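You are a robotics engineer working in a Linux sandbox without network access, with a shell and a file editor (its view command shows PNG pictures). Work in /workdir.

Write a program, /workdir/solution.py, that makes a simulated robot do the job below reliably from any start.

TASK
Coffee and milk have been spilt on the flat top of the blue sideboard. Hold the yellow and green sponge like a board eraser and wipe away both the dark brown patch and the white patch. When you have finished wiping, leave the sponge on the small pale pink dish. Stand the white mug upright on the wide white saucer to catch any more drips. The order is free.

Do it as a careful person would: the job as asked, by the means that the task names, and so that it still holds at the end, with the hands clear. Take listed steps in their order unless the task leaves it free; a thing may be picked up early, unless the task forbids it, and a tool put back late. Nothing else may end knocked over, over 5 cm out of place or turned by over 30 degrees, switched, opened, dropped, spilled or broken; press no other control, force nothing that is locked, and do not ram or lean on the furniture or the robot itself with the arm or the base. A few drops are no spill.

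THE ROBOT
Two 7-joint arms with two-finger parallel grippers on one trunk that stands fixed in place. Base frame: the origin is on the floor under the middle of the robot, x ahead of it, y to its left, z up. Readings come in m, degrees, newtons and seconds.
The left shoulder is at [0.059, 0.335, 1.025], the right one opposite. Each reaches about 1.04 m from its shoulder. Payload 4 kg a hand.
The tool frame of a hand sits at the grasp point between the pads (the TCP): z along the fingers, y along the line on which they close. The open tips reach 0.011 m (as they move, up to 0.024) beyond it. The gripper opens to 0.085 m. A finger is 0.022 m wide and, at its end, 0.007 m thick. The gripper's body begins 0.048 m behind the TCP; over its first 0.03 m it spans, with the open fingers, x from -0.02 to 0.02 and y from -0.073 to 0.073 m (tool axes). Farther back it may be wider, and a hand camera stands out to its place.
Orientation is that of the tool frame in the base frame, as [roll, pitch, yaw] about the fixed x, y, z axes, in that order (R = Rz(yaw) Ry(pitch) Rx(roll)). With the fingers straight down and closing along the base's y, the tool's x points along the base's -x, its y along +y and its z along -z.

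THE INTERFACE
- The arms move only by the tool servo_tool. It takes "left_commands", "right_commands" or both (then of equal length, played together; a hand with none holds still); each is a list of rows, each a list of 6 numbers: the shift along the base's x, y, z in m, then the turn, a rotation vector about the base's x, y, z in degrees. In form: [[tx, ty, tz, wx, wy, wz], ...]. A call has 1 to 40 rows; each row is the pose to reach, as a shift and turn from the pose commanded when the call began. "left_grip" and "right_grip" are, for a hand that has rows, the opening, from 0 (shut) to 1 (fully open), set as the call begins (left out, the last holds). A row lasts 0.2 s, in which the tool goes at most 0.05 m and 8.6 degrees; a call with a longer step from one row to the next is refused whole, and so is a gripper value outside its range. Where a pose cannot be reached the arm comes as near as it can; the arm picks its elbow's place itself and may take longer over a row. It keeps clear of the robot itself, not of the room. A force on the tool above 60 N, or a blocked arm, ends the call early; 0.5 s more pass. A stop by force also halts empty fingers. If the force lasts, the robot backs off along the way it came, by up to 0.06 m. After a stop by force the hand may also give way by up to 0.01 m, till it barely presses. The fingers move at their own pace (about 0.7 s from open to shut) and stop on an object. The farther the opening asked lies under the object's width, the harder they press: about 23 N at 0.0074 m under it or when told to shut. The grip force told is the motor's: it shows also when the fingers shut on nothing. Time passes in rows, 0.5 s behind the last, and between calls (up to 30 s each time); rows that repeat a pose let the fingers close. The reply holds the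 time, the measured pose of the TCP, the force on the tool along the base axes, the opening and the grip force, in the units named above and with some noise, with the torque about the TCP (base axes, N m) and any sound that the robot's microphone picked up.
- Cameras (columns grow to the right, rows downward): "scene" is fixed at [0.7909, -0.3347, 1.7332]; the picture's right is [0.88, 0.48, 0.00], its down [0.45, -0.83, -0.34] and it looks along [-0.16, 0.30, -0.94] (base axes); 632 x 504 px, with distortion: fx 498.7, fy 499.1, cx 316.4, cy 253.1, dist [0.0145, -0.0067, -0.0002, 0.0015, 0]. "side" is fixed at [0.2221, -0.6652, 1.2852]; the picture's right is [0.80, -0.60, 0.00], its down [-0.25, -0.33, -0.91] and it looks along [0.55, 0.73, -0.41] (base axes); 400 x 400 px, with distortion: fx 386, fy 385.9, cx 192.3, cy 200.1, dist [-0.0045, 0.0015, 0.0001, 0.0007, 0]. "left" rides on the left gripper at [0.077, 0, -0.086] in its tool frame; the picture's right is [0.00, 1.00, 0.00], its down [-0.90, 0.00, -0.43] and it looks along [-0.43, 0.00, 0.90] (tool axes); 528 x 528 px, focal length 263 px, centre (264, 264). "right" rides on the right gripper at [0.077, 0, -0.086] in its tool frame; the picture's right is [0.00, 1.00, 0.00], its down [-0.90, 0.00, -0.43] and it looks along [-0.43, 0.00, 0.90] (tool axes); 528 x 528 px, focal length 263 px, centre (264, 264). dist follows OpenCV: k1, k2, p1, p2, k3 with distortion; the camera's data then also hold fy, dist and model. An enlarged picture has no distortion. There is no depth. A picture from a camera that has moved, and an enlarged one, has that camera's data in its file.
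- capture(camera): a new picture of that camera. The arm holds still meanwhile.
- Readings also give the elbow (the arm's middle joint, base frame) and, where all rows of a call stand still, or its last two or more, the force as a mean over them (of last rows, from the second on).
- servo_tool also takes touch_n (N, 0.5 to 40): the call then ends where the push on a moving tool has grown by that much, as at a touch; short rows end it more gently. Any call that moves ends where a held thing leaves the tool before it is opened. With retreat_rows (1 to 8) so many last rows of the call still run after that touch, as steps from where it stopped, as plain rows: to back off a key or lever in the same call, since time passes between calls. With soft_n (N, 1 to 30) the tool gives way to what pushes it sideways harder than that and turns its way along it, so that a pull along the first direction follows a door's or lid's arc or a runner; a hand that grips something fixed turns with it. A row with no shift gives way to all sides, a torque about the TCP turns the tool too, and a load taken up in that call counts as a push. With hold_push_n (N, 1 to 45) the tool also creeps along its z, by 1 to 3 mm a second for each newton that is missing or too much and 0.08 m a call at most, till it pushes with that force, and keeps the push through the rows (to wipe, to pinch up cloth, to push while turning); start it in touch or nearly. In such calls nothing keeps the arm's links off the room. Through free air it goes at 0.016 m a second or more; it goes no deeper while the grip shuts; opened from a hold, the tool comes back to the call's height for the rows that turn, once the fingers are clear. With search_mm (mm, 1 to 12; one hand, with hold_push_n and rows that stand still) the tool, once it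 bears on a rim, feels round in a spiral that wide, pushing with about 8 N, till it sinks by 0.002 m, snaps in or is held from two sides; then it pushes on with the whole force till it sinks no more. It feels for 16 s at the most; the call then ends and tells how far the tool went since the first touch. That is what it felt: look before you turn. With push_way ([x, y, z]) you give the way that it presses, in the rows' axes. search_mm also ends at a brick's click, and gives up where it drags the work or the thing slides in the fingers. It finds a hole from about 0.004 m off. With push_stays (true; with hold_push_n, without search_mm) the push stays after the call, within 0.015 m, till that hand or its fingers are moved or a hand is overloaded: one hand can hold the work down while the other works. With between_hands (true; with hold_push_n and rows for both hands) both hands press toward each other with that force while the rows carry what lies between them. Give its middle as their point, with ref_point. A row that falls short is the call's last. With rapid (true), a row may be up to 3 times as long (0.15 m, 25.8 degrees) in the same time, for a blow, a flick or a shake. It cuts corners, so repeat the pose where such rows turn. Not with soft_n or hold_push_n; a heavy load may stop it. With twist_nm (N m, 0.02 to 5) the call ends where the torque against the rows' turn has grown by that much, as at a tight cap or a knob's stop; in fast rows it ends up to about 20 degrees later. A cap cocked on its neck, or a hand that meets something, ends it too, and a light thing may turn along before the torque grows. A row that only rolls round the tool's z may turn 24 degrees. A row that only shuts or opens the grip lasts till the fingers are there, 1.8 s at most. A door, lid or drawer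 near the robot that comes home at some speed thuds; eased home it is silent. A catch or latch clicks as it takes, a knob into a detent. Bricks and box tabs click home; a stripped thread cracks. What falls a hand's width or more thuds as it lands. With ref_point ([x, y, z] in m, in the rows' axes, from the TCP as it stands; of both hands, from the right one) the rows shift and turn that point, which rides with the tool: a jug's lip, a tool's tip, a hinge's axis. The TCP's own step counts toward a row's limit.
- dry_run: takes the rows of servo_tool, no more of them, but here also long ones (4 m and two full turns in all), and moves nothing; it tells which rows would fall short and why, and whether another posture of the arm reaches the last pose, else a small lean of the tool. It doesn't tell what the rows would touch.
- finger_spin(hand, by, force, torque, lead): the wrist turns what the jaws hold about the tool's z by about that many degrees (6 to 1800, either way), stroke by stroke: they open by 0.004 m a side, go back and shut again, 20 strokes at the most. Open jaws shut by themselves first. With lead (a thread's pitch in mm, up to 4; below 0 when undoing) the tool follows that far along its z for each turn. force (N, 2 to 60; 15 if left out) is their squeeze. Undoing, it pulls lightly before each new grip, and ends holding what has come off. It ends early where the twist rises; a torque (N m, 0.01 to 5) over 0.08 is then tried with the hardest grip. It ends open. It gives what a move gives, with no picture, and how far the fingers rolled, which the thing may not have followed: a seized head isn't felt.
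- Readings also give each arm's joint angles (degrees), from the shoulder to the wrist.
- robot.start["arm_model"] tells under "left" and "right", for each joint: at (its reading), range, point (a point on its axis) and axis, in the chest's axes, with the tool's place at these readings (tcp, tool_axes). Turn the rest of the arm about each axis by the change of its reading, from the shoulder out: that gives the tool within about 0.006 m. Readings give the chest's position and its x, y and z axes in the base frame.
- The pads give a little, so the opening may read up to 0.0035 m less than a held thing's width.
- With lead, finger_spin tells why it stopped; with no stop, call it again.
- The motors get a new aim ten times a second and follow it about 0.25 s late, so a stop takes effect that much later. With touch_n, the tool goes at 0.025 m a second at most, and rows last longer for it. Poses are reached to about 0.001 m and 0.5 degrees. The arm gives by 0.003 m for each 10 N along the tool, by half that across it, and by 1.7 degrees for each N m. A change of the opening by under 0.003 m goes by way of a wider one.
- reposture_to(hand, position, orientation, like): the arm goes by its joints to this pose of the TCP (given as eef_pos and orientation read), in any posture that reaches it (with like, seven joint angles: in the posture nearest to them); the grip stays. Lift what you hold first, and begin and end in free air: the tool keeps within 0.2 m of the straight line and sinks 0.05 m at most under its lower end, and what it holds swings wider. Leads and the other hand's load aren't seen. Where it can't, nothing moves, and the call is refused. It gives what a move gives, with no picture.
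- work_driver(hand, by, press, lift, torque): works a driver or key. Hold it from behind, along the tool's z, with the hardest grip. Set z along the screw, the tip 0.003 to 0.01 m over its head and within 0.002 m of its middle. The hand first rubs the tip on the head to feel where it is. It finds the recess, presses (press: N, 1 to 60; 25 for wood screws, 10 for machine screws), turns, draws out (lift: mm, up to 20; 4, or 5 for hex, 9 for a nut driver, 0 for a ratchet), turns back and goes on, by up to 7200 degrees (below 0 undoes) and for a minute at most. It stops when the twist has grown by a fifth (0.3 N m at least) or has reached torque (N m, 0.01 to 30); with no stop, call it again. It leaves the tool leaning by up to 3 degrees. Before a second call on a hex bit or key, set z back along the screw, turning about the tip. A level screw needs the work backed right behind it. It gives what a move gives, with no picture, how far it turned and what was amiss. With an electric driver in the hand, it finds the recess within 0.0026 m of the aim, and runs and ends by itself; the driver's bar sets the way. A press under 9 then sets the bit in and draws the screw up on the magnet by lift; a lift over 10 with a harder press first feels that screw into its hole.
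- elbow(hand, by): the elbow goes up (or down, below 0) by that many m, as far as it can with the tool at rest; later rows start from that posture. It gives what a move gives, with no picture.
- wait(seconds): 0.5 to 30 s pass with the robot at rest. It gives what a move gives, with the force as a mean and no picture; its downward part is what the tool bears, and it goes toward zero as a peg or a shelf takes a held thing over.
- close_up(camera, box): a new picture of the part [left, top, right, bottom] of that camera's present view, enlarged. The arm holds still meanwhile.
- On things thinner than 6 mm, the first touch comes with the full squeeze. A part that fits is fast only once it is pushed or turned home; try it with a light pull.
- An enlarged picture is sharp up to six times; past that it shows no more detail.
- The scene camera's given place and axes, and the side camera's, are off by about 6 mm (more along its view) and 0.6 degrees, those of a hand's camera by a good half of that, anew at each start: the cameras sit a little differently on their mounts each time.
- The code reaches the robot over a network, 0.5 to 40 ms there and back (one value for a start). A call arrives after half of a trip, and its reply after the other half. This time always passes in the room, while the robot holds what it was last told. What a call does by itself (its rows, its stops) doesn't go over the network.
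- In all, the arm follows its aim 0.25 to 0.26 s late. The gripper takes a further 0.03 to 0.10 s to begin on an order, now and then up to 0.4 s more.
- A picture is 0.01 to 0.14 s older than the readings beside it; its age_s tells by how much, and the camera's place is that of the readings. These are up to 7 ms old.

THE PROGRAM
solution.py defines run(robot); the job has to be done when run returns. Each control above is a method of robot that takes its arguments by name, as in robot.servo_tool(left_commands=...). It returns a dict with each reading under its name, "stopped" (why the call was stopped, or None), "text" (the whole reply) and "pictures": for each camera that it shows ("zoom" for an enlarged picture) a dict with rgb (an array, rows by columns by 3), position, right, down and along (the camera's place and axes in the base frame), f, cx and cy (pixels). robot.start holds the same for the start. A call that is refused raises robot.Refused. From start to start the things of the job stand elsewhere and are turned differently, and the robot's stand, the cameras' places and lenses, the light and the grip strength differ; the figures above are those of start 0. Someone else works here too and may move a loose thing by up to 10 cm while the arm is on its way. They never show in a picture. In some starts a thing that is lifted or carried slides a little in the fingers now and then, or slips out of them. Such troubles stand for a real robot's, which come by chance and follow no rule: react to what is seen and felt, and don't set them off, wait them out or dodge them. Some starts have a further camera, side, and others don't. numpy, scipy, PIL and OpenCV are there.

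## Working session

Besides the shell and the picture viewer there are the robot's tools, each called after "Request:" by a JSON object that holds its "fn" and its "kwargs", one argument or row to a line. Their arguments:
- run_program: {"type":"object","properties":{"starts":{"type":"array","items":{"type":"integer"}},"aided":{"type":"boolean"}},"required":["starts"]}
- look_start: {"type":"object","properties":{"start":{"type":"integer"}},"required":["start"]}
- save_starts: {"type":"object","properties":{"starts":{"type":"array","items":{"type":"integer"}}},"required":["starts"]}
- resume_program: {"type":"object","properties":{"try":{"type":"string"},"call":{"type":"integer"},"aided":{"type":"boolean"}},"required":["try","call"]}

Start 0 reads:
clock: 0.0
left_eef_pos: [0.4341, 0.1514, 1.0533]
left_orientation: [180.0, 0.0, -180.0]
left_contact_force: [-0.5, -0.6, 0.2]
left_ft_torque: [0.02, 0.05, -0.01]
left_gripper_width: 0.0852
left_grip_force: 0.0
left_joint angles: [-9.5, 21.7, -50.3, 86.5, 16.8, 79.6, 138.2]
left_elbow: [0.2064, 0.3644, 1.4185]
right_eef_pos: [0.4223, -0.1822, 1.1043]
right_orientation: [179.9, 0.1, -180.0]
right_contact_force: [-0.5, 0.7, 0.1]
right_ft_torque: [0.0, 0.02, -0.01]
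right_gripper_width: 0.085
right_grip_force: 0.0
right_joint angles: [-20.3, 19.0, -59.8, 82.5, 16.4, 87.6, 141.3]
right_elbow: [0.18, -0.3834, 1.4239]
chest position: [0.0, 0.0001, 1.0249]
chest axes: [[1.0, 0.0, 0.0], [0.0, 1.0, 0.0], [0.0, 0.0, 1.0]]
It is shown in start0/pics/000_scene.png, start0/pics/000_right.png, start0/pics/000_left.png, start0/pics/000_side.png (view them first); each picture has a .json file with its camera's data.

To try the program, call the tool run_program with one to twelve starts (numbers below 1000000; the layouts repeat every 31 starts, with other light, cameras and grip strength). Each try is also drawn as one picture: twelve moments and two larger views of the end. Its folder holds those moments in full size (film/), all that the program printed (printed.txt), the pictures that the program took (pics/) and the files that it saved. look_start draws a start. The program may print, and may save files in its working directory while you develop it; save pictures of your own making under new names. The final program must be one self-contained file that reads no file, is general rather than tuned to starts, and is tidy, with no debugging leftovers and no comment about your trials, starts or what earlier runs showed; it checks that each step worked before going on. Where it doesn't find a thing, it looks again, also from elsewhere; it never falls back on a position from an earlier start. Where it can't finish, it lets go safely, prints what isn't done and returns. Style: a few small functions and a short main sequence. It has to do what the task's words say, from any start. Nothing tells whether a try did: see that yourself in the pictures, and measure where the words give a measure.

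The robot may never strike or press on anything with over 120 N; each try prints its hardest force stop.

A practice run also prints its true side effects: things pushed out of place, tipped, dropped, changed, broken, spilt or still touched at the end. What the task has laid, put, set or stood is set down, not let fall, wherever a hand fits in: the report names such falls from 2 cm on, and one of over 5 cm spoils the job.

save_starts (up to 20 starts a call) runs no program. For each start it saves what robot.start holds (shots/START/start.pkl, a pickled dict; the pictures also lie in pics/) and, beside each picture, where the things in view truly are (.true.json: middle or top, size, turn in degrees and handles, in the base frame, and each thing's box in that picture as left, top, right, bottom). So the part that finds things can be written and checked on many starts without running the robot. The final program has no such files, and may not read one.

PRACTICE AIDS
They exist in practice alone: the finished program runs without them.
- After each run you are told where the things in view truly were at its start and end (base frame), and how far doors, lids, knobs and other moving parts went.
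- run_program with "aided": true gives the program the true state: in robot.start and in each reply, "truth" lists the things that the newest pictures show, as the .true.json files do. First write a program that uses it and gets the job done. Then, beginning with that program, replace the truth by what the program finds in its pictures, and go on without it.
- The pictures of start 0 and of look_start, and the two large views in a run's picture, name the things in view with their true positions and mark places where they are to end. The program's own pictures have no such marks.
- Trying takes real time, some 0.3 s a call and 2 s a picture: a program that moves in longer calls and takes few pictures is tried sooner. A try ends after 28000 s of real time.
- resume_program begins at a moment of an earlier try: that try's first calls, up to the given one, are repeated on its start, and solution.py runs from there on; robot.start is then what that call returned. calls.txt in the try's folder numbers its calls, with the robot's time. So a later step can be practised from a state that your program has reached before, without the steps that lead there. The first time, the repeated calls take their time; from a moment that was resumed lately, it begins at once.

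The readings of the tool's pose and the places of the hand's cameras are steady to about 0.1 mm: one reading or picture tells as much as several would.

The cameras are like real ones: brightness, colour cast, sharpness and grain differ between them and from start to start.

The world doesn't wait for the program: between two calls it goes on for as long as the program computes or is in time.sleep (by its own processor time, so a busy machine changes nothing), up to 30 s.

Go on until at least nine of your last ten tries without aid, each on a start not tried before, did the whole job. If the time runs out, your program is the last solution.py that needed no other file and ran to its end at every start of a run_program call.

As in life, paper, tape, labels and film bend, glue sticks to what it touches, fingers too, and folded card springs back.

```bash
cd /workdir; ls -laR . | head -50; cat start0/pics/*.json; nproc; python3 -V; pip list 2>/dev/null
```

```text
.:
total 16
drwxr-xr-x  4 agent agent 4096 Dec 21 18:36 .
drwxr-xr-x 22 root  root  4096 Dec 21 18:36 ..
drwxr-xr-x  2 agent agent 4096 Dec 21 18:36 pics
drwxr-xr-x  3 agent agent 4096 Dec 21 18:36 start0

./pics:
total 8
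drwxr-xr-x 2 agent agent 4096 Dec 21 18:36 .
drwxr-xr-x 4 agent agent 4096 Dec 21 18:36 ..

./start0:
total 12
drwxr-xr-x 3 agent agent 4096 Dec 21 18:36 .
drwxr-xr-x 4 agent agent 4096 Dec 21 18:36 ..
drwxr-xr-x 2 agent agent 4096 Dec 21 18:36 pics

./start0/pics:
total 1224
drwxr-xr-x 2 agent agent   4096 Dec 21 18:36 .
drwxr-xr-x 3 agent agent   4096 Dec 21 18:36 ..
-rw-r--r-- 1 agent agent    193 Jan  1  1970 000_left.json
-rw-r--r-- 1 agent agent 315436 Jan  1  1970 000_left.png
-rw-r--r-- 1 agent agent    196 Jan  1  1970 000_right.json
-rw-r--r-- 1 agent agent 310026 Jan  1  1970 000_right.png
-rw-r--r-- 1 agent agent    274 Jan  1  1970 000_scene.json
-rw-r--r-- 1 agent agent 397792 Jan  1  1970 000_scene.png
-rw-r--r-- 1 agent agent    276 Jan  1  1970 000_side.json
-rw-r--r-- 1 agent agent 192734 Jan  1  1970 000_side.png
{"position": [0.3572, 0.1511, 1.1392], "right": [-0.0001, 1.0, 0.0002], "down": [0.9022, -0.0, 0.4312], "along": [0.4312, 0.0002, -0.9022], "f": 262.9, "cx": 264.0, "cy": 264.0, "age_s": 0.016}{"position": [0.3454, -0.1824, 1.1905], "right": [0.0008, 1.0, 0.0014], "down": [0.9016, -0.0014, 0.4325], "along": [0.4325, 0.0009, -0.9016], "f": 262.9, "cx": 264.0, "cy": 264.0, "age_s": 0.033}{"position": [0.7909, -0.3347, 1.7332], "right": [0.8794, 0.476, 0.0], "down": [0.4476, -0.827, -0.3402], "along": [-0.162, 0.2992, -0.9403], "f": 498.7, "cx": 316.4, "cy": 253.1, "fy": 499.1, "dist": [0.0145, -0.0067, -0.0002, 0.0015, 0], "model": "radial", "age_s": 0.045}{"position": [0.2221, -0.6652, 1.2852], "right": [0.7966, -0.6045, 0.0], "down": [-0.2494, -0.3287, -0.9109], "along": [0.5507, 0.7256, -0.4126], "f": 386.0, "cx": 192.3, "cy": 200.1, "fy": 385.9, "dist": [-0.0045, 0.0015, 0.0001, 0.0007, 0], "model": "radial", "age_s": 0.05}2
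Python 3.13.15
```

View /workdir/start0/pics/000_scene.png

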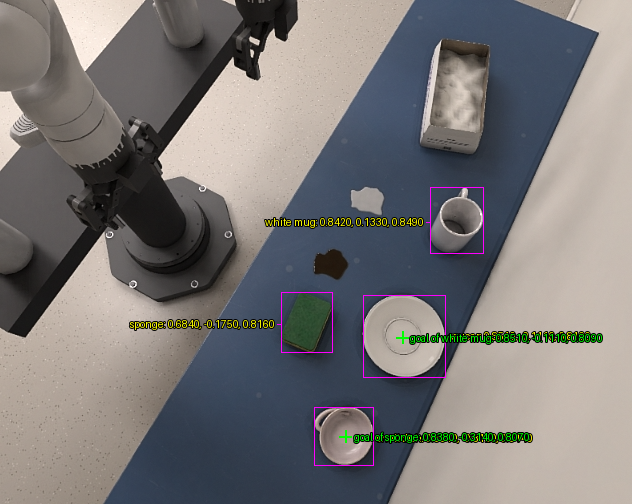

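View /workdir/start0/pics/000_right.png

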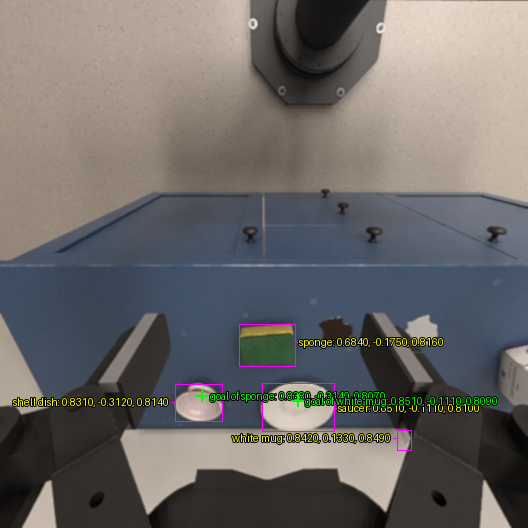

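View /workdir/start0/pics/000_left.png

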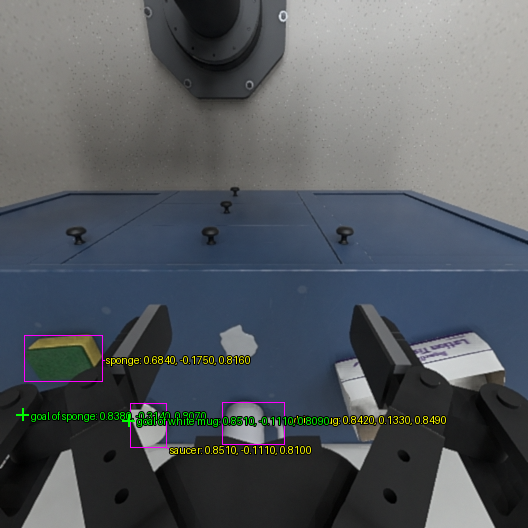

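View /workdir/start0/pics/000_side.png

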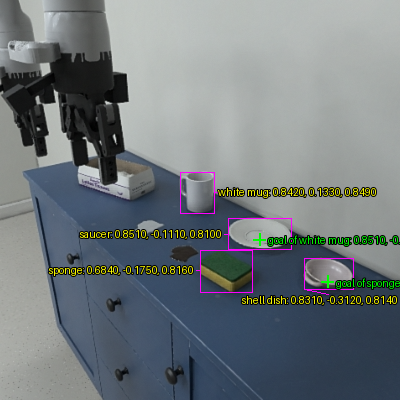

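Request:
{"fn": "save_starts", "kwargs": {
  "starts": [0,1,2,3,4,5,6,7,8,9,10,11,12,13,14,15,16,17,18,19]
}}

```text
shots/0: start.pkl, pics/000_scene.true.json, pics/000_right.true.json, pics/000_left.true.json, pics/000_side.true.json
shots/1: start.pkl, pics/000_scene.true.json, pics/000_right.true.json, pics/000_left.true.json, pics/000_side.true.json
shots/2: start.pkl, pics/000_scene.true.json, pics/000_right.true.json, pics/000_left.true.json, pics/000_side.true.json
shots/3: start.pkl, pics/000_scene.true.json, pics/000_right.true.json, pics/000_left.true.json, pics/000_side.true.json
shots/4: start.pkl, pics/000_scene.true.json, pics/000_right.true.json, pics/000_left.true.json, pics/000_side.true.json
shots/5: start.pkl, pics/000_scene.true.json, pics/000_right.true.json, pics/000_left.true.json, pics/000_side.true.json
shots/6: start.pkl, pics/000_scene.true.json, pics/000_right.true.json, pics/000_left.true.json, pics/000_side.true.json
shots/7: start.pkl, pics/000_scene.true.json, pics/000_right.true.json, pics/000_left.true.json, pics/000_side.true.json
shots/8: start.pkl, pics/000_scene.true.json, pics/000_right.true.json, pics/000_left.true.json, pics/000_side.true.json
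shots/9: start.pkl, pics/000_scene.true.json, pics/000_right.true.json, pics/000_left.true.json, pics/000_side.true.json
shots/10: start.pkl, pics/000_scene.true.json, pics/000_right.true.json, pics/000_left.true.json, pics/000_side.true.json
shots/11: start.pkl, pics/000_scene.true.json, pics/000_right.true.json, pics/000_left.true.json, pics/000_side.true.json
shots/12: start.pkl, pics/000_scene.true.json, pics/000_right.true.json, pics/000_left.true.json, pics/000_side.true.json
shots/13: start.pkl, pics/000_scene.true.json, pics/000_right.true.json, pics/000_left.true.json, pics/000_side.true.json
shots/14: start.pkl, pics/000_scene.true.json, pics/000_right.true.json, pics/000_left.true.json, pics/000_side.true.json
shots/15: start.pkl, pics/000_scene.true.json, pics/000_right.true.json, pics/000_left.true.json, pics/000_side.true.json
shots/16: start.pkl, pics/000_scene.true.json, pics/000_right.true.json, pics/000_left.true.json, pics/000_side.true.json
shots/17: start.pkl, pics/000_scene.true.json, pics/000_right.true.json, pics/000_left.true.json, pics/000_side.true.json
shots/18: start.pkl, pics/000_scene.true.json, pics/000_right.true.json, pics/000_left.true.json, pics/000_side.true.json
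shots/19: start.pkl, pics/000_scene.true.json, pics/000_right.true.json, pics/000_left.true.json, pics/000_side.true.json
```

```bash
cd /workdir; ls -R shots | head -40; python3 -c "
import numpy, scipy, cv2, PIL; print(numpy.__version__, scipy.__version__, cv2.__version__, PIL.__version__)
import matplotlib"; free -g; df -h .
```

```text
shots:
0
1
10
11
12
13
14
15
16
17
18
19
2
3
4
5
6
7
8
9

shots/0:
pics
start.pkl

shots/0/pics:
000_left.json
000_left.png
000_left.true.json
000_right.json
000_right.png
000_right.true.json
000_scene.json
000_scene.png
000_scene.true.json
000_side.json
000_side.png
000_side.true.json

2.3.5 1.16.1 4.12.0 12.3.0
               total        used        free      shared  buff/cache   available
Mem:               3           0           3           0           0           3
Swap:              0           0           0
Filesystem      Size  Used Avail Use% Mounted on
/dev/vda        252G  1.4G   80G   2% /Traceback (most recent call last):
  File "<string>", line 3, in <module>
    import matplotlib
ModuleNotFoundError: No module named 'matplotlib'
```

```bash
cd /workdir; cat shots/0/pics/000_scene.true.json; echo; python3 -c "
import pickle
s=pickle.load(open('shots/0/start.pkl','rb'))
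for k,v in s.items():
    if k=='pictures':
        for c,p in v.items(): print(c,{a:(b if a!='rgb' else b.shape) for a,b in p.items()})
    else: print(k,repr(v))
"
cat > montage.py <<'E'
import sys
from PIL import Image, ImageDraw
def montage(files,out,cols,size=None,labels=None):
    ims=[Image.open(f).convert('RGB') if isinstance(f,str) else Image.fromarray(f) for f in files]
    if size: ims=[i.resize((size,int(size*i.height/i.width))) for i in ims]
    w=max(i.width for i in ims);h=max(i.height for i in ims)
    rows=(len(ims)+cols-1)//cols
    M=Image.new('RGB',(w*cols,h*rows))
    for k,i in enumerate(ims):
        M.paste(i,((k%cols)*w,(k//cols)*h))
        ImageDraw.Draw(M).text(((k%cols)*w+3,(k//cols)*h+3),str(labels[k] if labels else (files[k] if isinstance(files[k],str) else k)),fill=(255,0,0))
    M.save(out)
if __name__=='__main__':
    montage(sys.argv[4:],sys.argv[1],int(sys.argv[2]),int(sys.argv[3]) or None)
E
python3 montage.py m0.png 3 0 shots/{0..8}/pics/000_scene.png; python3 montage.py m1.png 4 500 shots/{9..19}/pics/000_scene.png
```

```text
{"time_s": 0.0, "things": [{"name": "sponge", "centre": [0.684, -0.175, 0.816], "corners": [[0.659, -0.223, 0.817], [0.719, -0.216, 0.803], [0.709, -0.127, 0.803], [0.649, -0.134, 0.803]], "top_z": 0.832, "box": [281, 292, 332, 352]}, {"name": "shell dish", "centre": [0.831, -0.312, 0.814], "size": [0.103, 0.093, 0.027], "yaw": 166.0, "tilt": 0, "foot_top_z": [0.8, 0.827], "box": [314, 407, 373, 465]}, {"name": "white mug", "centre": [0.842, 0.133, 0.849], "size": [0.115, 0.076, 0.097], "yaw": 102.0, "tilt": 0, "foot_top_z": [0.8, 0.897], "handles": [[0.832, 0.182, 0.855]], "box": [430, 187, 483, 253]}, {"name": "saucer", "centre": [0.851, -0.111, 0.81], "size": [0.15, 0.148, 0.02], "yaw": 156.0, "tilt": 0, "foot_top_z":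 [0.8, 0.82], "box": [363, 295, 445, 377]}]}
stopped None
text 'clock: 0.0\nleft_eef_pos: [0.4341, 0.1514, 1.0533]\nleft_orientation: [180.0, 0.0, -180.0]\nleft_contact_force: [-0.5, -0.6, 0.2]\nleft_ft_torque: [0.02, 0.05, -0.01]\nleft_gripper_width: 0.0852\nleft_grip_force: 0.0\nleft_joint angles: [-9.5, 21.7, -50.3, 86.5, 16.8, 79.6, 138.2]\nleft_elbow: [0.2064, 0.3644, 1.4185]\nright_eef_pos: [0.4223, -0.1822, 1.1043]\nright_orientation: [179.9, 0.1, -180.0]\nright_contact_force: [-0.5, 0.7, 0.1]\nright_ft_torque: [0.0, 0.02, -0.01]\nright_gripper_width: 0.085\nright_grip_force: 0.0\nright_joint angles: [-20.3, 19.0, -59.8, 82.5, 16.4, 87.6, 141.3]\nright_elbow: [0.18, -0.3834, 1.4239]\nchest position: [0.0, 0.0001, 1.0249]\nchest axes: [[1.0, 0.0, 0.0], [0.0, 1.0, 0.0], [0.0, 0.0, 1.0]]'
clock 0.0
left_eef_pos [0.4341, 0.1514, 1.0533]
left_orientation [180.0, 0.0, -180.0]
left_contact_force [-0.5, -0.6, 0.2]
left_ft_torque [0.02, 0.05, -0.01]
left_gripper_width 0.0852
left_grip_force 0.0
left_joint angles [-9.5, 21.7, -50.3, 86.5, 16.8, 79.6, 138.2]
left_elbow [0.2064, 0.3644, 1.4185]
right_eef_pos [0.4223, -0.1822, 1.1043]
right_orientation [179.9, 0.1, -180.0]
right_contact_force [-0.5, 0.7, 0.1]
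right_ft_torque [0.0, 0.02, -0.01]
right_gripper_width 0.085
right_grip_force 0.0
right_joint angles [-20.3, 19.0, -59.8, 82.5, 16.4, 87.6, 141.3]
right_elbow [0.18, -0.3834, 1.4239]
chest position [0.0, 0.0001, 1.0249]
chest axes [[1.0, 0.0, 0.0], [0.0, 1.0, 0.0], [0.0, 0.0, 1.0]]
scene {'position': array([ 0.7909, -0.3347,  1.7332]), 'right': array([0.8794, 0.476 , 0.    ]), 'down': array([ 0.4476, -0.827 , -0.3402]), 'along': array([-0.162 ,  0.2992, -0.9403]), 'f': 498.7, 'cx': 316.4, 'cy': 253.1, 'fy': 499.1, 'dist': array([ 0.0145, -0.0067, -0.0002,  0.0015,  0.    ]), 'model': 'radial', 'age_s': 0.045, 'rgb': (504, 632, 3)}
right {'position': array([ 0.3454, -0.1824,  1.1905]), 'right': array([8.0e-04, 1.0e+00, 1.4e-03]), 'down': array([ 0.9016, -0.0014,  0.4325]), 'along': array([ 4.325e-01,  9.000e-04, -9.016e-01]), 'f': 262.9, 'cx': 264.0, 'cy': 264.0, 'age_s': 0.033, 'rgb': (528, 528, 3)}
left {'position': array([0.3572, 0.1511, 1.1392]), 'right': array([-1.e-04,  1.e+00,  2.e-04]), 'down': array([ 0.9022, -0.    ,  0.4312]), 'along': array([ 4.312e-01,  2.000e-04, -9.022e-01]), 'f': 262.9, 'cx': 264.0, 'cy': 264.0, 'age_s': 0.016, 'rgb': (528, 528, 3)}
side {'position': array([ 0.2221, -0.6652,  1.2852]), 'right': array([ 0.7966, -0.6045,  0.    ]), 'down': array([-0.2494, -0.3287, -0.9109]), 'along': array([ 0.5507,  0.7256, -0.4126]), 'f': 386.0, 'cx': 192.3, 'cy': 200.1, 'fy': 385.9, 'dist': array([-0.0045,  0.0015,  0.0001,  0.0007,  0.    ]), 'model': 'radial', 'age_s': 0.05, 'rgb': (400, 400, 3)}
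arm_model {'left': {'at': [-9.51, 21.69, -50.26, 86.55, 16.79, 79.64, 138.22], 'range': [[-175.0, 175.0], [-126.0, 126.0], [-175.0, 175.0], [2.0, 145.0], [-175.0, 175.0], [-117.0, 117.0], [-175.0, 175.0]], 'point': [[0.06, 0.33, -0.1284], [0.0591, 0.3353, 0.0], [0.1347, 0.3544, 0.1955], [0.2076, 0.3625, 0.3928], [0.3567, 0.2211, 0.3571], [0.4343, 0.1516, 0.338], [0.4342, 0.1515, 0.1706]], 'axis': [[0.0, 0.0, -1.0], [-0.1652, 0.9863, 0.0], [0.3645, 0.0611, 0.9292], [0.599, 0.7486, -0.2842], [0.7336, -0.6553, -0.1799], [0.6662, 0.7458, -0.0001], [-0.0001, 0.0, -1.0]], 'slides': [False, False, False, False, False, False, False], 'tcp': [0.4341, 0.1515, 0.0285], 'tool_axes': [[-1.0, 0.0, 0.0001], [0.0, 1.0, 0.0], [-0.0001, 0.0, -1.0]]}, 'right': {'at': [-20.34, 19.04, -59.8, 82.5, 16.38, 87.65, 141.27], 'range': [[-175.0, 175.0], [-126.0, 126.0], [-175.0, 175.0], [2.0, 145.0], [-175.0, 175.0], [-117.0, 117.0], [-175.0, 175.0]], 'point': [[0.06, -0.33, -0.1284], [0.0581, -0.335, 0.0], [0.1203, -0.3649, 0.1989], [0.1808, -0.3839, 0.3995], [0.3396, -0.2489, 0.3931], [0.4221, -0.1826, 0.389], [0.4222, -0.1822, 0.2215]], 'axis': [[0.0, 0.0, 1.0], [0.3477, 0.9376, 0.0], [-0.3058, 0.1134, -0.9453], [-0.5911, 0.7557, 0.2819], [-0.7799, -0.6247, 0.0394], [-0.6252, 0.7805, 0.0001], [-0.0013, -0.0011, 1.0]], 'slides': [False, False, False, False, False, False, False], 'tcp': [0.4224, -0.1821, 0.0795], 'tool_axes': [[-1.0, 0.0005, -0.0013], [0.0005, 1.0, 0.0011], [0.0013, 0.0011, -1.0]]}}
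```

View /workdir/m0.png

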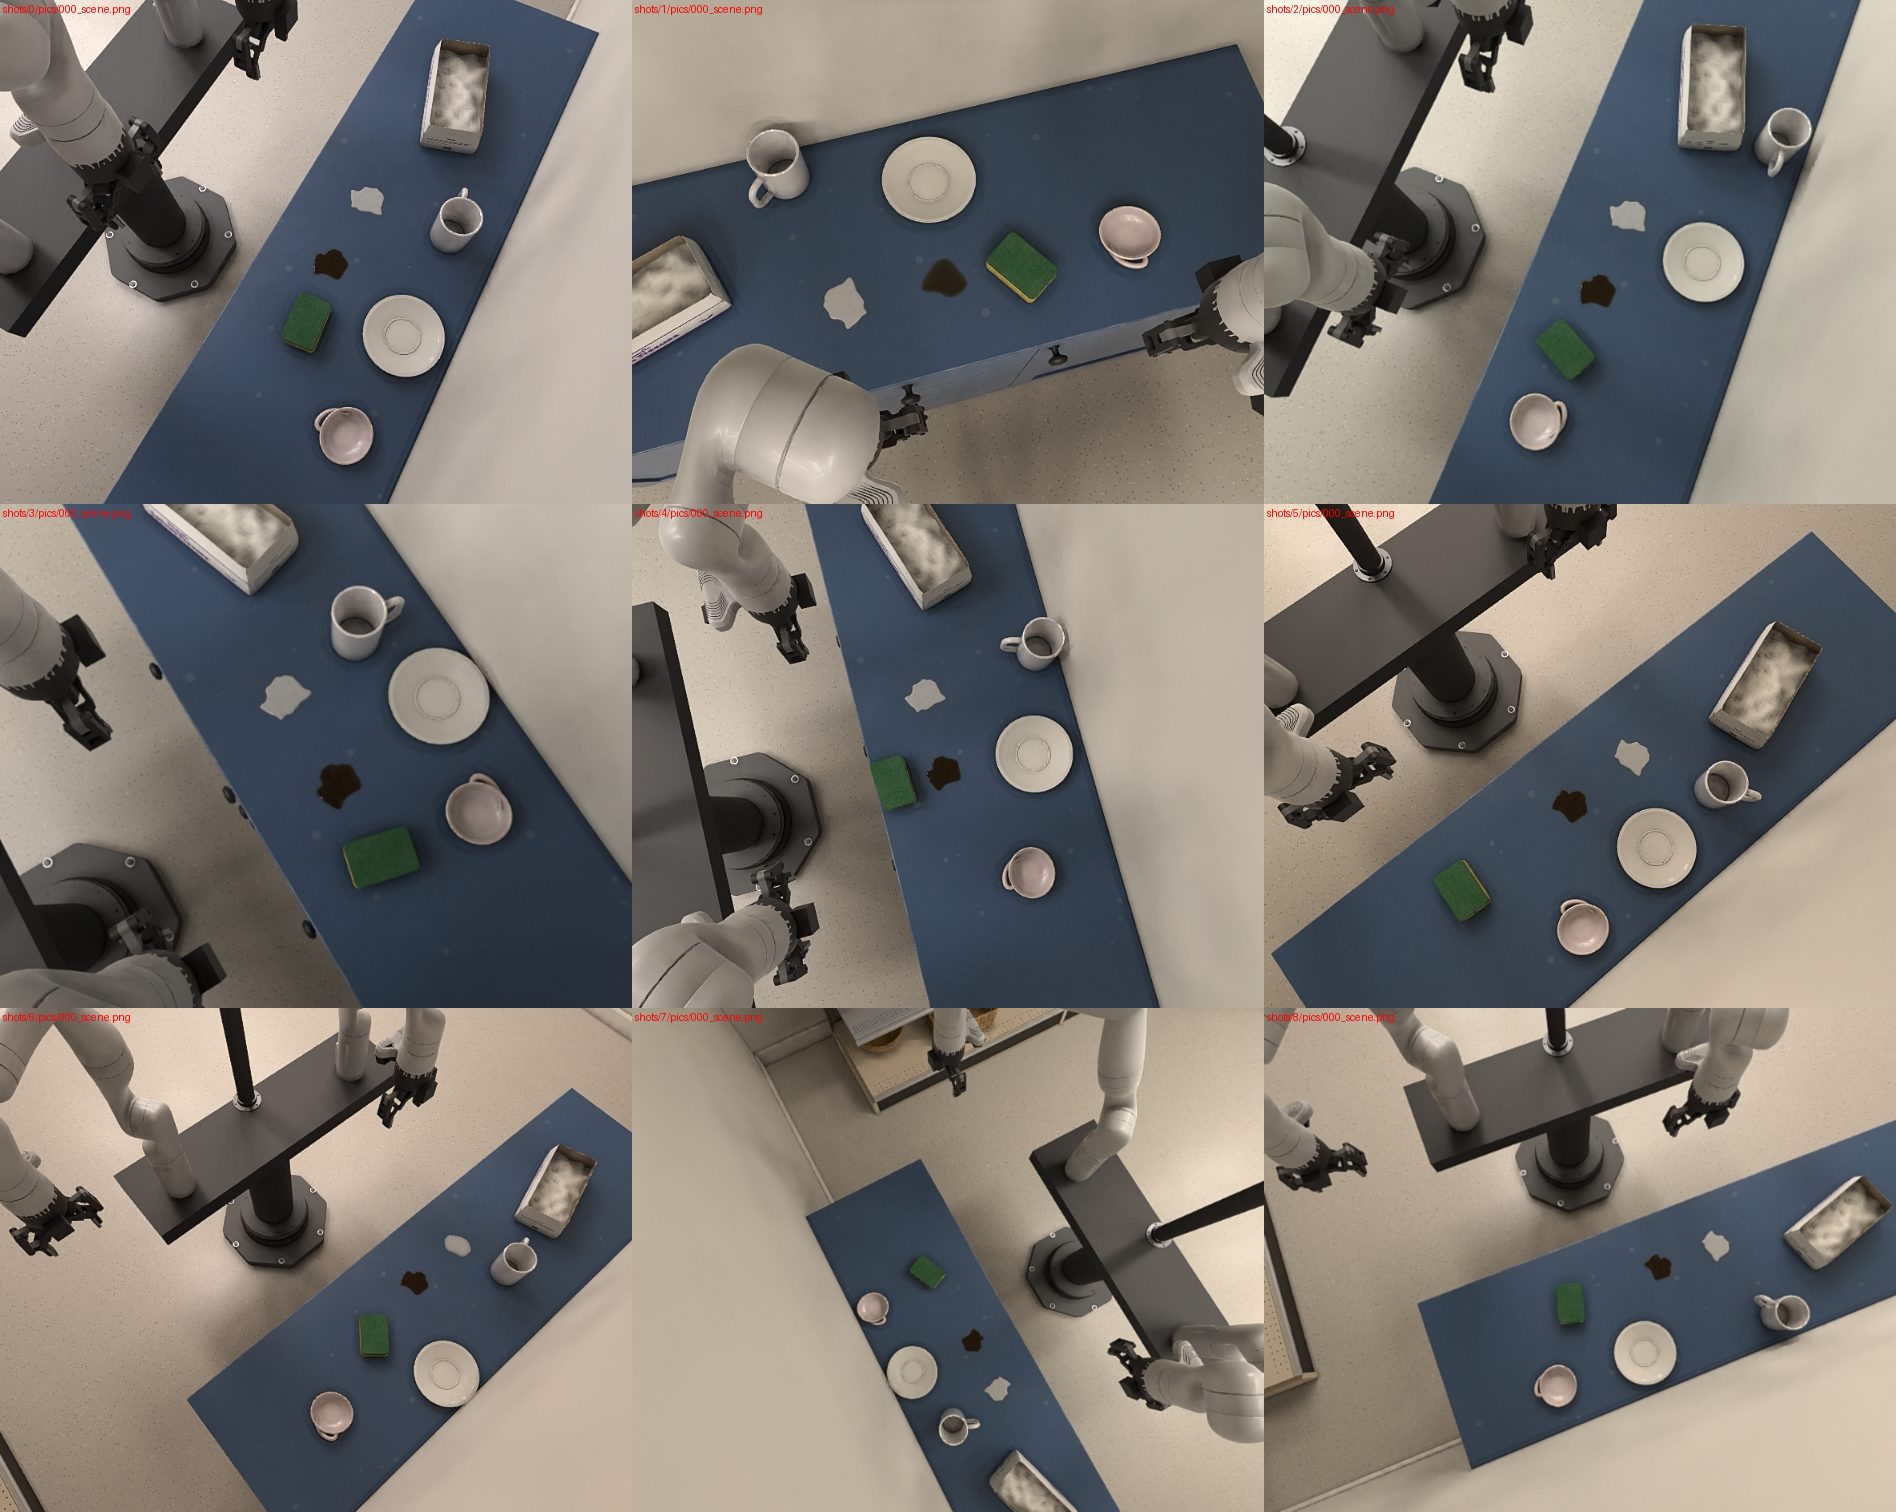

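View /workdir/m1.png

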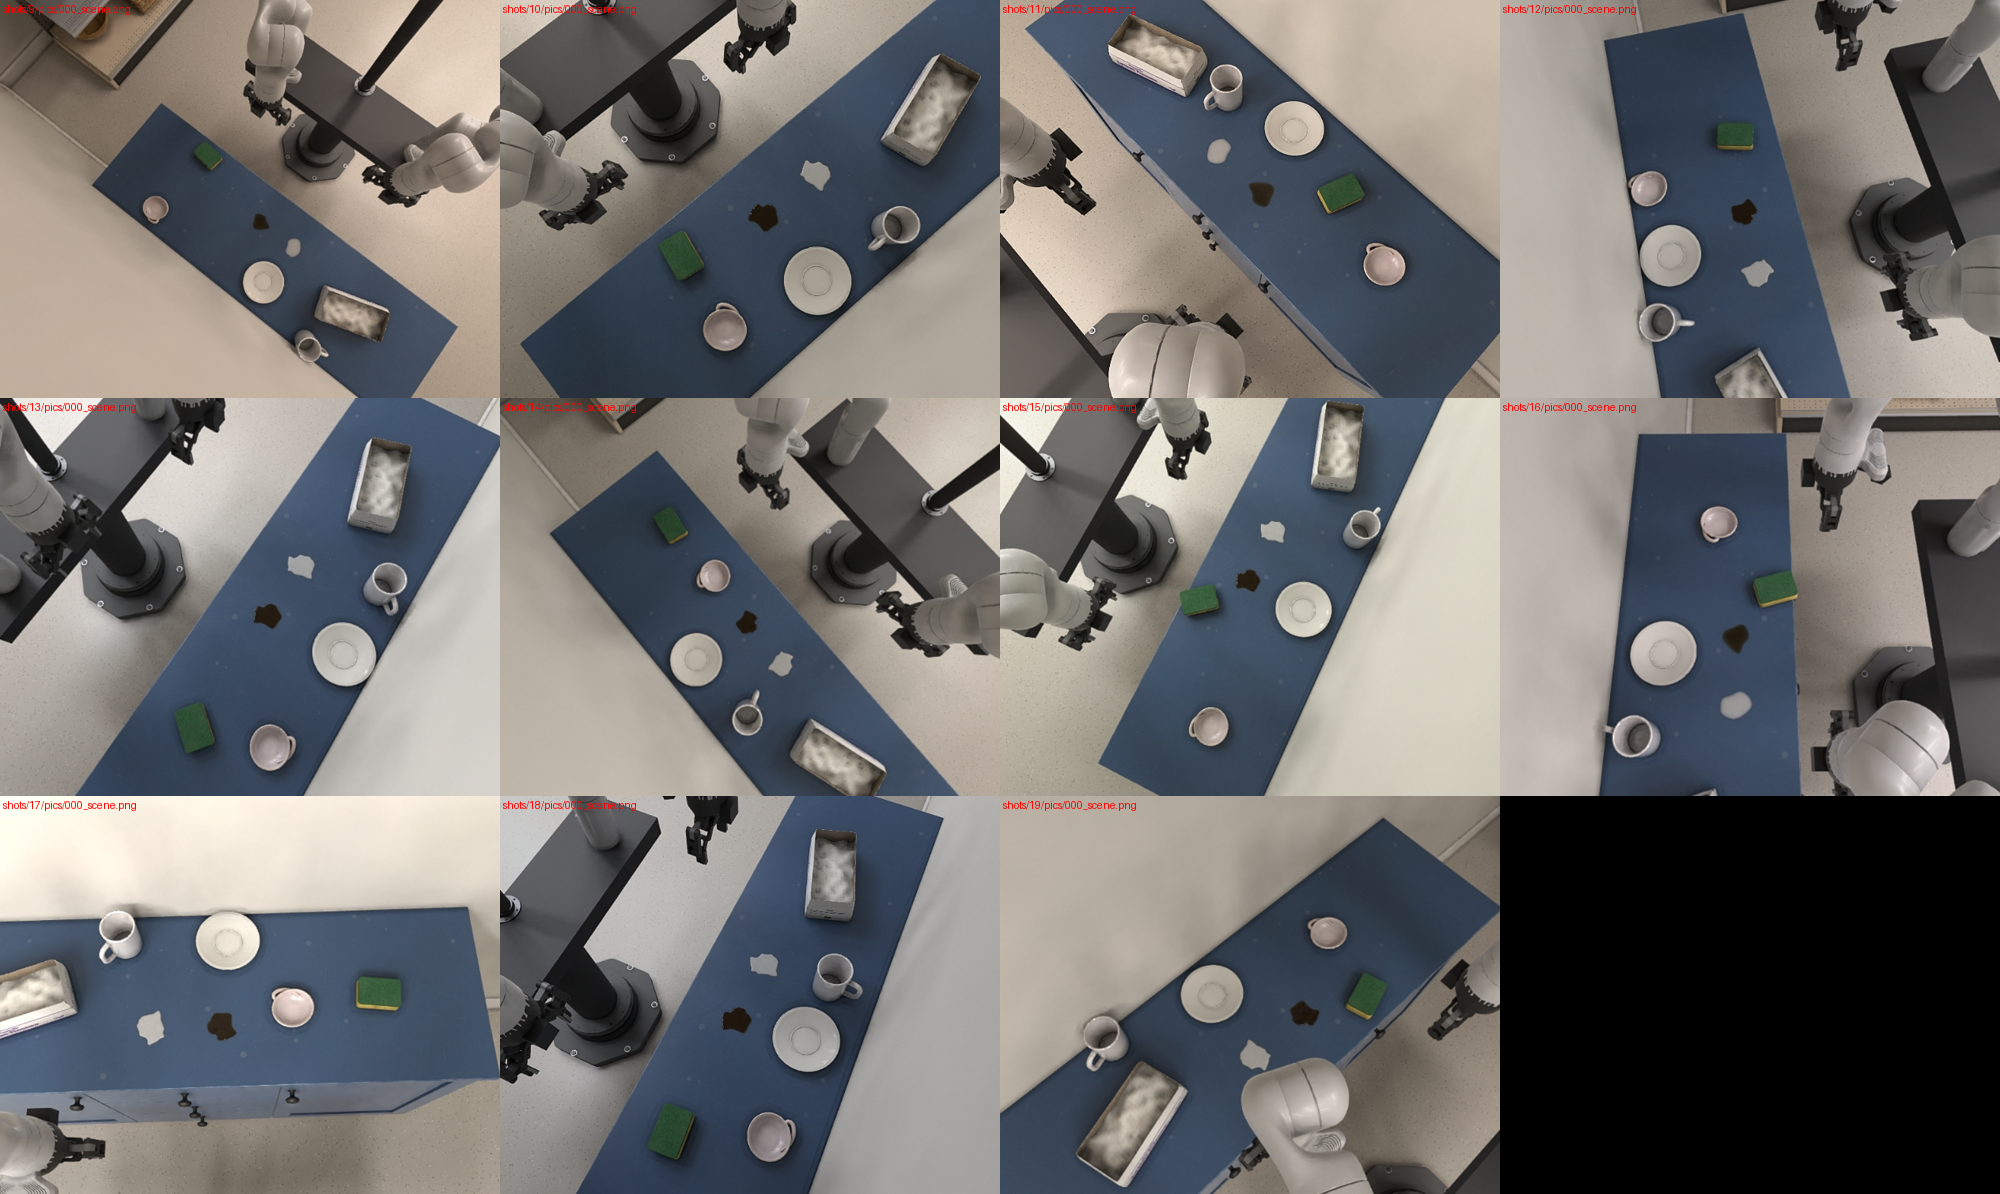

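```bash
cd /workdir; cat > tab.py <<'E'
import json,pickle,glob,sys,numpy as np
for s in map(int,sys.argv[1:]):
    T={}
    for f in glob.glob(f'shots/{s}/pics/*.true.json'):
        for t in json.load(open(f))['things']: T[t['name']]=t
    st=pickle.load(open(f'shots/{s}/start.pkl','rb'))
    sp=T['sponge']; c=np.array(sp['corners']); e=[round(float(np.linalg.norm((c[(i+1)%4]-c[i])[:2])),3) for i in range(2)]
    m=T['white mug'];d=T['shell dish'];sa=T['saucer']
    print(s,'SP',sp['centre'],e,sp['top_z'],'MUG',m['centre'],m['size'],m['yaw'],m['foot_top_z'],'D',d['centre'],d['size'],'S',sa['centre'],sa['size'], [k for k in T if k not in('sponge','white mug','shell dish','saucer')])
    print('    L',st['left_eef_pos'],st['left_orientation'],'R',st['right_eef_pos'],st['right_orientation'],'cam',st['pictures']['scene']['position'],st['pictures']['scene']['f'],'side' in st['pictures'], st['chest position'])
E
python3 tab.py {0..19}
```

```text
0 SP [0.684, -0.175, 0.816] [0.06, 0.09] 0.832 MUG [0.842, 0.133, 0.849] [0.115, 0.076, 0.097] 102.0 [0.8, 0.897] D [0.831, -0.312, 0.814] [0.103, 0.093, 0.027] S [0.851, -0.111, 0.81] [0.15, 0.148, 0.02] []
    L [0.4341, 0.1514, 1.0533] [180.0, 0.0, -180.0] R [0.4223, -0.1822, 1.1043] [179.9, 0.1, -180.0] cam [ 0.7909 -0.3347  1.7332] 498.7 True [0.0, 0.0001, 1.0249]
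1 SP [0.652, -0.166, 0.816] [0.09, 0.06] 0.832 MUG [0.884, 0.168, 0.849] [0.115, 0.076, 0.097] 137.0 [0.8, 0.897] D [0.654, -0.341, 0.814] [0.103, 0.093, 0.027] S [0.83, -0.065, 0.81] [0.15, 0.148, 0.02] []
    L [0.4481, 0.1033, 1.0895] [180.0, 0.0, 180.0] R [0.4633, -0.2843, 1.0692] [180.0, 0.0, 179.9] cam [0.4037 0.0183 1.7978] 666.3 True [-0.0, -0.0, 1.0248]
2 SP [0.654, -0.171, 0.816] [0.06, 0.089] 0.832 MUG [0.885, 0.322, 0.849] [0.115, 0.076, 0.097] -84.0 [0.8, 0.897] D [0.658, -0.302, 0.814] [0.103, 0.093, 0.027] S [0.83, 0.073, 0.81] [0.15, 0.148, 0.02] []
    L [0.4305, 0.1615, 1.1326] [180.0, 0.0, -180.0] R [0.4132, -0.2021, 1.0868] [179.9, 0.1, 180.0] cam [ 0.7085 -0.1979  1.8623] 567.7 True [-0.0, 0.0001, 1.0248]
3 SP [0.662, -0.221, 0.816] [0.059, 0.09] 0.832 MUG [0.831, 0.079, 0.849] [0.115, 0.076, 0.097] -7.0 [0.8, 0.897] D [0.82, -0.238, 0.814] [0.103, 0.093, 0.027] S [0.865, -0.066, 0.81] [0.15, 0.148, 0.02] []
    L [0.4496, 0.096, 1.0691] [-180.0, 0.0, -180.0] R [0.4058, -0.2163, 1.09] [180.0, 0.0, -180.0] cam [ 0.5551 -0.212   1.7326] 637.0 True [-0.0001, -0.0, 1.0248]
4 SP [0.568, -0.045, 0.816] [0.06, 0.089] 0.832 MUG [0.887, 0.142, 0.849] [0.115, 0.076, 0.097] 164.0 [0.8, 0.897] D [0.773, -0.274, 0.814] [0.103, 0.093, 0.027] S [0.846, -0.059, 0.81] [0.15, 0.148, 0.02] ['tissue box']
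    L [0.4968, 0.2203, 1.0326] [-180.0, 0.0, -180.0] R [0.4133, -0.2014, 1.0888] [-180.0, 0.0, 180.0] cam [ 0.6541 -0.1106  1.817 ] 531.3 True [-0.0, -0.0001, 1.0246]
5 SP [0.665, -0.257, 0.816] [0.06, 0.089] 0.832 MUG [0.838, 0.246, 0.849] [0.115, 0.076, 0.097] 32.0 [0.8, 0.897] D [0.853, -0.124, 0.814] [0.103, 0.093, 0.027] S [0.835, 0.075, 0.81] [0.15, 0.148, 0.02] []
    L [0.4018, 0.2239, 1.1032] [180.0, 0.0, -180.0] R [0.4865, -0.2425, 1.068] [180.0, 0.1, 179.9] cam [ 0.7701 -0.0731  1.8069] 506.9 True [0.0001, 0.0001, 1.0247]
6 SP [0.752, -0.225, 0.816] [0.06, 0.09] 0.832 MUG [0.84, 0.161, 0.849] [0.115, 0.076, 0.097] 109.0 [0.8, 0.897] D [0.823, -0.423, 0.814] [0.103, 0.093, 0.027] S [0.924, -0.159, 0.81] [0.15, 0.148, 0.02] []
    L [0.4479, 0.1045, 1.0721] [180.0, 0.0, 180.0] R [0.2792, -0.5991, 1.1174] [180.0, 0.0, -180.0] cam [ 0.8545 -0.4988  1.9215] 471.5 True [0.0002, -0.0, 1.0247]
7 SP [0.69, -0.251, 0.816] [0.059, 0.09] 0.832 MUG [0.815, 0.179, 0.849] [0.115, 0.076, 0.097] 156.0 [0.8, 0.897] D [0.887, -0.227, 0.814] [0.103, 0.093, 0.027] S [0.87, -0.009, 0.81] [0.15, 0.148, 0.02] []
    L [0.4196, 0.1877, 1.1173] [-179.9, 0.1, -180.0] R [0.3906, -0.6672, 1.025] [-180.0, 0.0, -180.0] cam [ 0.7233 -0.0908  1.9521] 368.8 True [-0.0002, 0.0, 1.0247]
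8 SP [0.673, -0.242, 0.816] [0.059, 0.09] 0.832 MUG [0.87, 0.209, 0.849] [0.115, 0.076, 0.097] -145.0 [0.8, 0.897] D [0.842, -0.347, 0.814] [0.103, 0.093, 0.027] S [0.85, -0.117, 0.81] [0.15, 0.148, 0.02] []
    L [0.4417, 0.128, 1.0635] [180.0, 0.0, 179.9] R [0.2934, -0.5875, 1.0715] [180.0, 0.0, -180.0] cam [ 0.7786 -0.259   1.9481] 460.5 True [0.0001, -0.0, 1.0248]
9 SP [0.588, -0.314, 0.816] [0.089, 0.06] 0.832 MUG [0.904, 0.402, 0.849] [0.115, 0.076, 0.097] 106.0 [0.8, 0.897] D [0.872, -0.34, 0.814] [0.103, 0.093, 0.027] S [0.835, 0.142, 0.81] [0.15, 0.148, 0.02] []
    L [0.4092, 0.2097, 1.1169] [180.0, 0.0, -180.0] R [0.4233, -0.1798, 1.1116] [-180.0, 0.0, 179.9] cam [ 0.7307 -0.0031  1.9551] 384.5 True [0.0004, 0.0001, 1.0248]
10 SP [0.615, -0.25, 0.816] [0.06, 0.09] 0.832 MUG [0.872, 0.13, 0.849] [0.115, 0.076, 0.097] -87.0 [0.8, 0.897] D [0.797, -0.273, 0.814] [0.103, 0.093, 0.027] S [0.854, -0.053, 0.81] [0.15, 0.148, 0.02] []
    L [0.4432, 0.1225, 1.0425] [180.0, 0.0, 179.9] R [0.4668, -0.2782, 1.0333] [-180.0, 0.1, -180.0] cam [ 0.7297 -0.1392  1.7888] 545.4 True [-0.0, 0.0, 1.0248]
11 SP [0.85, -0.135, 0.816] [0.059, 0.089] 0.832 MUG [0.818, 0.248, 0.849] [0.115, 0.076, 0.097] 178.0 [0.8, 0.897] D [0.795, -0.315, 0.814] [0.103, 0.093, 0.027] S [0.893, 0.063, 0.81] [0.15, 0.148, 0.02] []
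    L [0.4271, 0.1704, 1.1182] [-180.0, 0.0, -180.0] R [0.4231, -0.1809, 1.107] [179.9, 0.1, -180.0] cam [ 0.4964 -0.1953  1.771 ] 525.1 True [0.0001, 0.0, 1.025]
12 SP [0.694, -0.254, 0.816] [0.06, 0.09] 0.832 MUG [0.941, 0.173, 0.849] [0.115, 0.076, 0.097] 164.0 [0.8, 0.897] D [0.945, -0.166, 0.814] [0.103, 0.093, 0.027] S [0.918, 0.019, 0.81] [0.15, 0.148, 0.02] ['tissue box']
    L [0.4939, 0.2267, 1.0372] [-180.0, 0.0, 180.0] R [0.4683, -0.2762, 1.0855] [180.0, 0.0, 179.9] cam [0.7581 0.1946 1.7768] 495.3 True [-0.0001, 0.0, 1.0249]
13 SP [0.72, -0.362, 0.816] [0.06, 0.09] 0.832 MUG [0.929, 0.14, 0.849] [0.115, 0.076, 0.097] -45.0 [0.8, 0.897] D [0.89, -0.302, 0.814] [0.103, 0.093, 0.027] S [0.92, -0.034, 0.81] [0.15, 0.148, 0.02] []
    L [0.446, 0.112, 1.0909] [-180.0, 0.0, -180.0] R [0.4098, -0.2087, 1.1236] [179.9, 0.1, -180.0] cam [ 0.8354 -0.2991  1.822 ] 534.2 True [0.0001, -0.0001, 1.0249]
14 SP [0.653, -0.474, 0.816] [0.09, 0.06] 0.832 MUG [0.818, 0.088, 0.849] [0.115, 0.076, 0.097] -154.0 [0.8, 0.897] D [0.657, -0.27, 0.814] [0.103, 0.093, 0.027] S [0.849, -0.114, 0.81] [0.15, 0.148, 0.02] []
    L [0.4448, 0.1156, 1.1105] [180.0, 0.0, 180.0] R [0.4518, -0.3021, 1.0655] [-180.0, 0.0, 179.9] cam [ 0.6963 -0.0716  1.8186] 430.1 True [0.0001, -0.0001, 1.0248]
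15 SP [0.575, -0.158, 0.816] [0.09, 0.06] 0.832 MUG [0.889, 0.216, 0.849] [0.115, 0.076, 0.097] 76.0 [0.8, 0.897] D [0.745, -0.439, 0.814] [0.103, 0.093, 0.027] S [0.838, -0.057, 0.81] [0.15, 0.148, 0.02] []
    L [0.4467, 0.1088, 1.0333] [-180.0, 0.0, 180.0] R [0.453, -0.3004, 1.0718] [-180.0, 0.0, 179.9] cam [ 0.7729 -0.2469  1.9044] 518.8 True [0.0002, -0.0001, 1.0249]
16 SP [0.574, -0.165, 0.816] [0.089, 0.06] 0.832 MUG [0.884, 0.172, 0.849] [0.115, 0.076, 0.097] -15.0 [0.8, 0.897] D [0.717, -0.34, 0.814] [0.103, 0.093, 0.027] S [0.832, -0.009, 0.81] [0.15, 0.148, 0.02] ['tissue box']
    L [0.4947, 0.2251, 1.0383] [180.0, 0.0, -180.0] R [0.4915, -0.2324, 1.0707] [-180.0, 0.1, 179.9] cam [0.6317 0.2484 1.8042] 557.0 True [-0.0001, -0.0, 1.0247]
17 SP [0.778, -0.454, 0.816] [0.09, 0.06] 0.832 MUG [0.911, 0.133, 0.849] [0.115, 0.076, 0.097] 147.0 [0.8, 0.897] D [0.754, -0.256, 0.814] [0.103, 0.093, 0.027] S [0.921, -0.117, 0.81] [0.15, 0.148, 0.02] []
    L [0.4392, 0.1355, 1.0809] [-180.0, 0.0, -180.0] R [0.3478, -0.7038, 1.025] [180.0, 0.0, 180.0] cam [ 0.3899 -0.1587  1.9333] 667.2 True [0.0003, 0.0001, 1.0248]
18 SP [0.65, -0.326, 0.816] [0.06, 0.089] 0.832 MUG [0.849, 0.111, 0.849] [0.115, 0.076, 0.097] -11.0 [0.8, 0.897] D [0.842, -0.251, 0.814] [0.103, 0.093, 0.027] S [0.83, -0.03, 0.81] [0.15, 0.148, 0.02] ['tissue box']
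    L [0.5041, 0.2027, 1.0475] [-180.0, 0.0, 179.9] R [0.4597, -0.2899, 1.0777] [180.0, 0.0, 179.9] cam [ 0.8275 -0.3385  1.7247] 534.0 True [0.0, -0.0001, 1.0246]
19 SP [0.598, -0.187, 0.816] [0.06, 0.089] 0.832 MUG [0.901, 0.353, 0.849] [0.115, 0.076, 0.097] 116.0 [0.8, 0.897] D [0.785, -0.242, 0.814] [0.103, 0.093, 0.027] S [0.85, 0.084, 0.81] [0.15, 0.148, 0.02] ['tissue box']
    L [0.4968, 0.22, 1.061] [180.0, 0.0, 180.0] R [0.4383, -0.1392, 1.084] [180.0, 0.0, 179.9] cam [0.4691 0.3101 1.8445] 586.5 True [-0.0001, 0.0, 1.025]
```

```bash
cd /workdir; python3 montage.py m0.png 4 480 shots/{1,2,3,4,5,6}/pics/000_{left,right}.png; ls shots/*/pics/000_side.png | wc -l;  python3 montage.py m1.png 4 400 $(ls shots/*/pics/000_side.png | head -12)
```

```text
20
```

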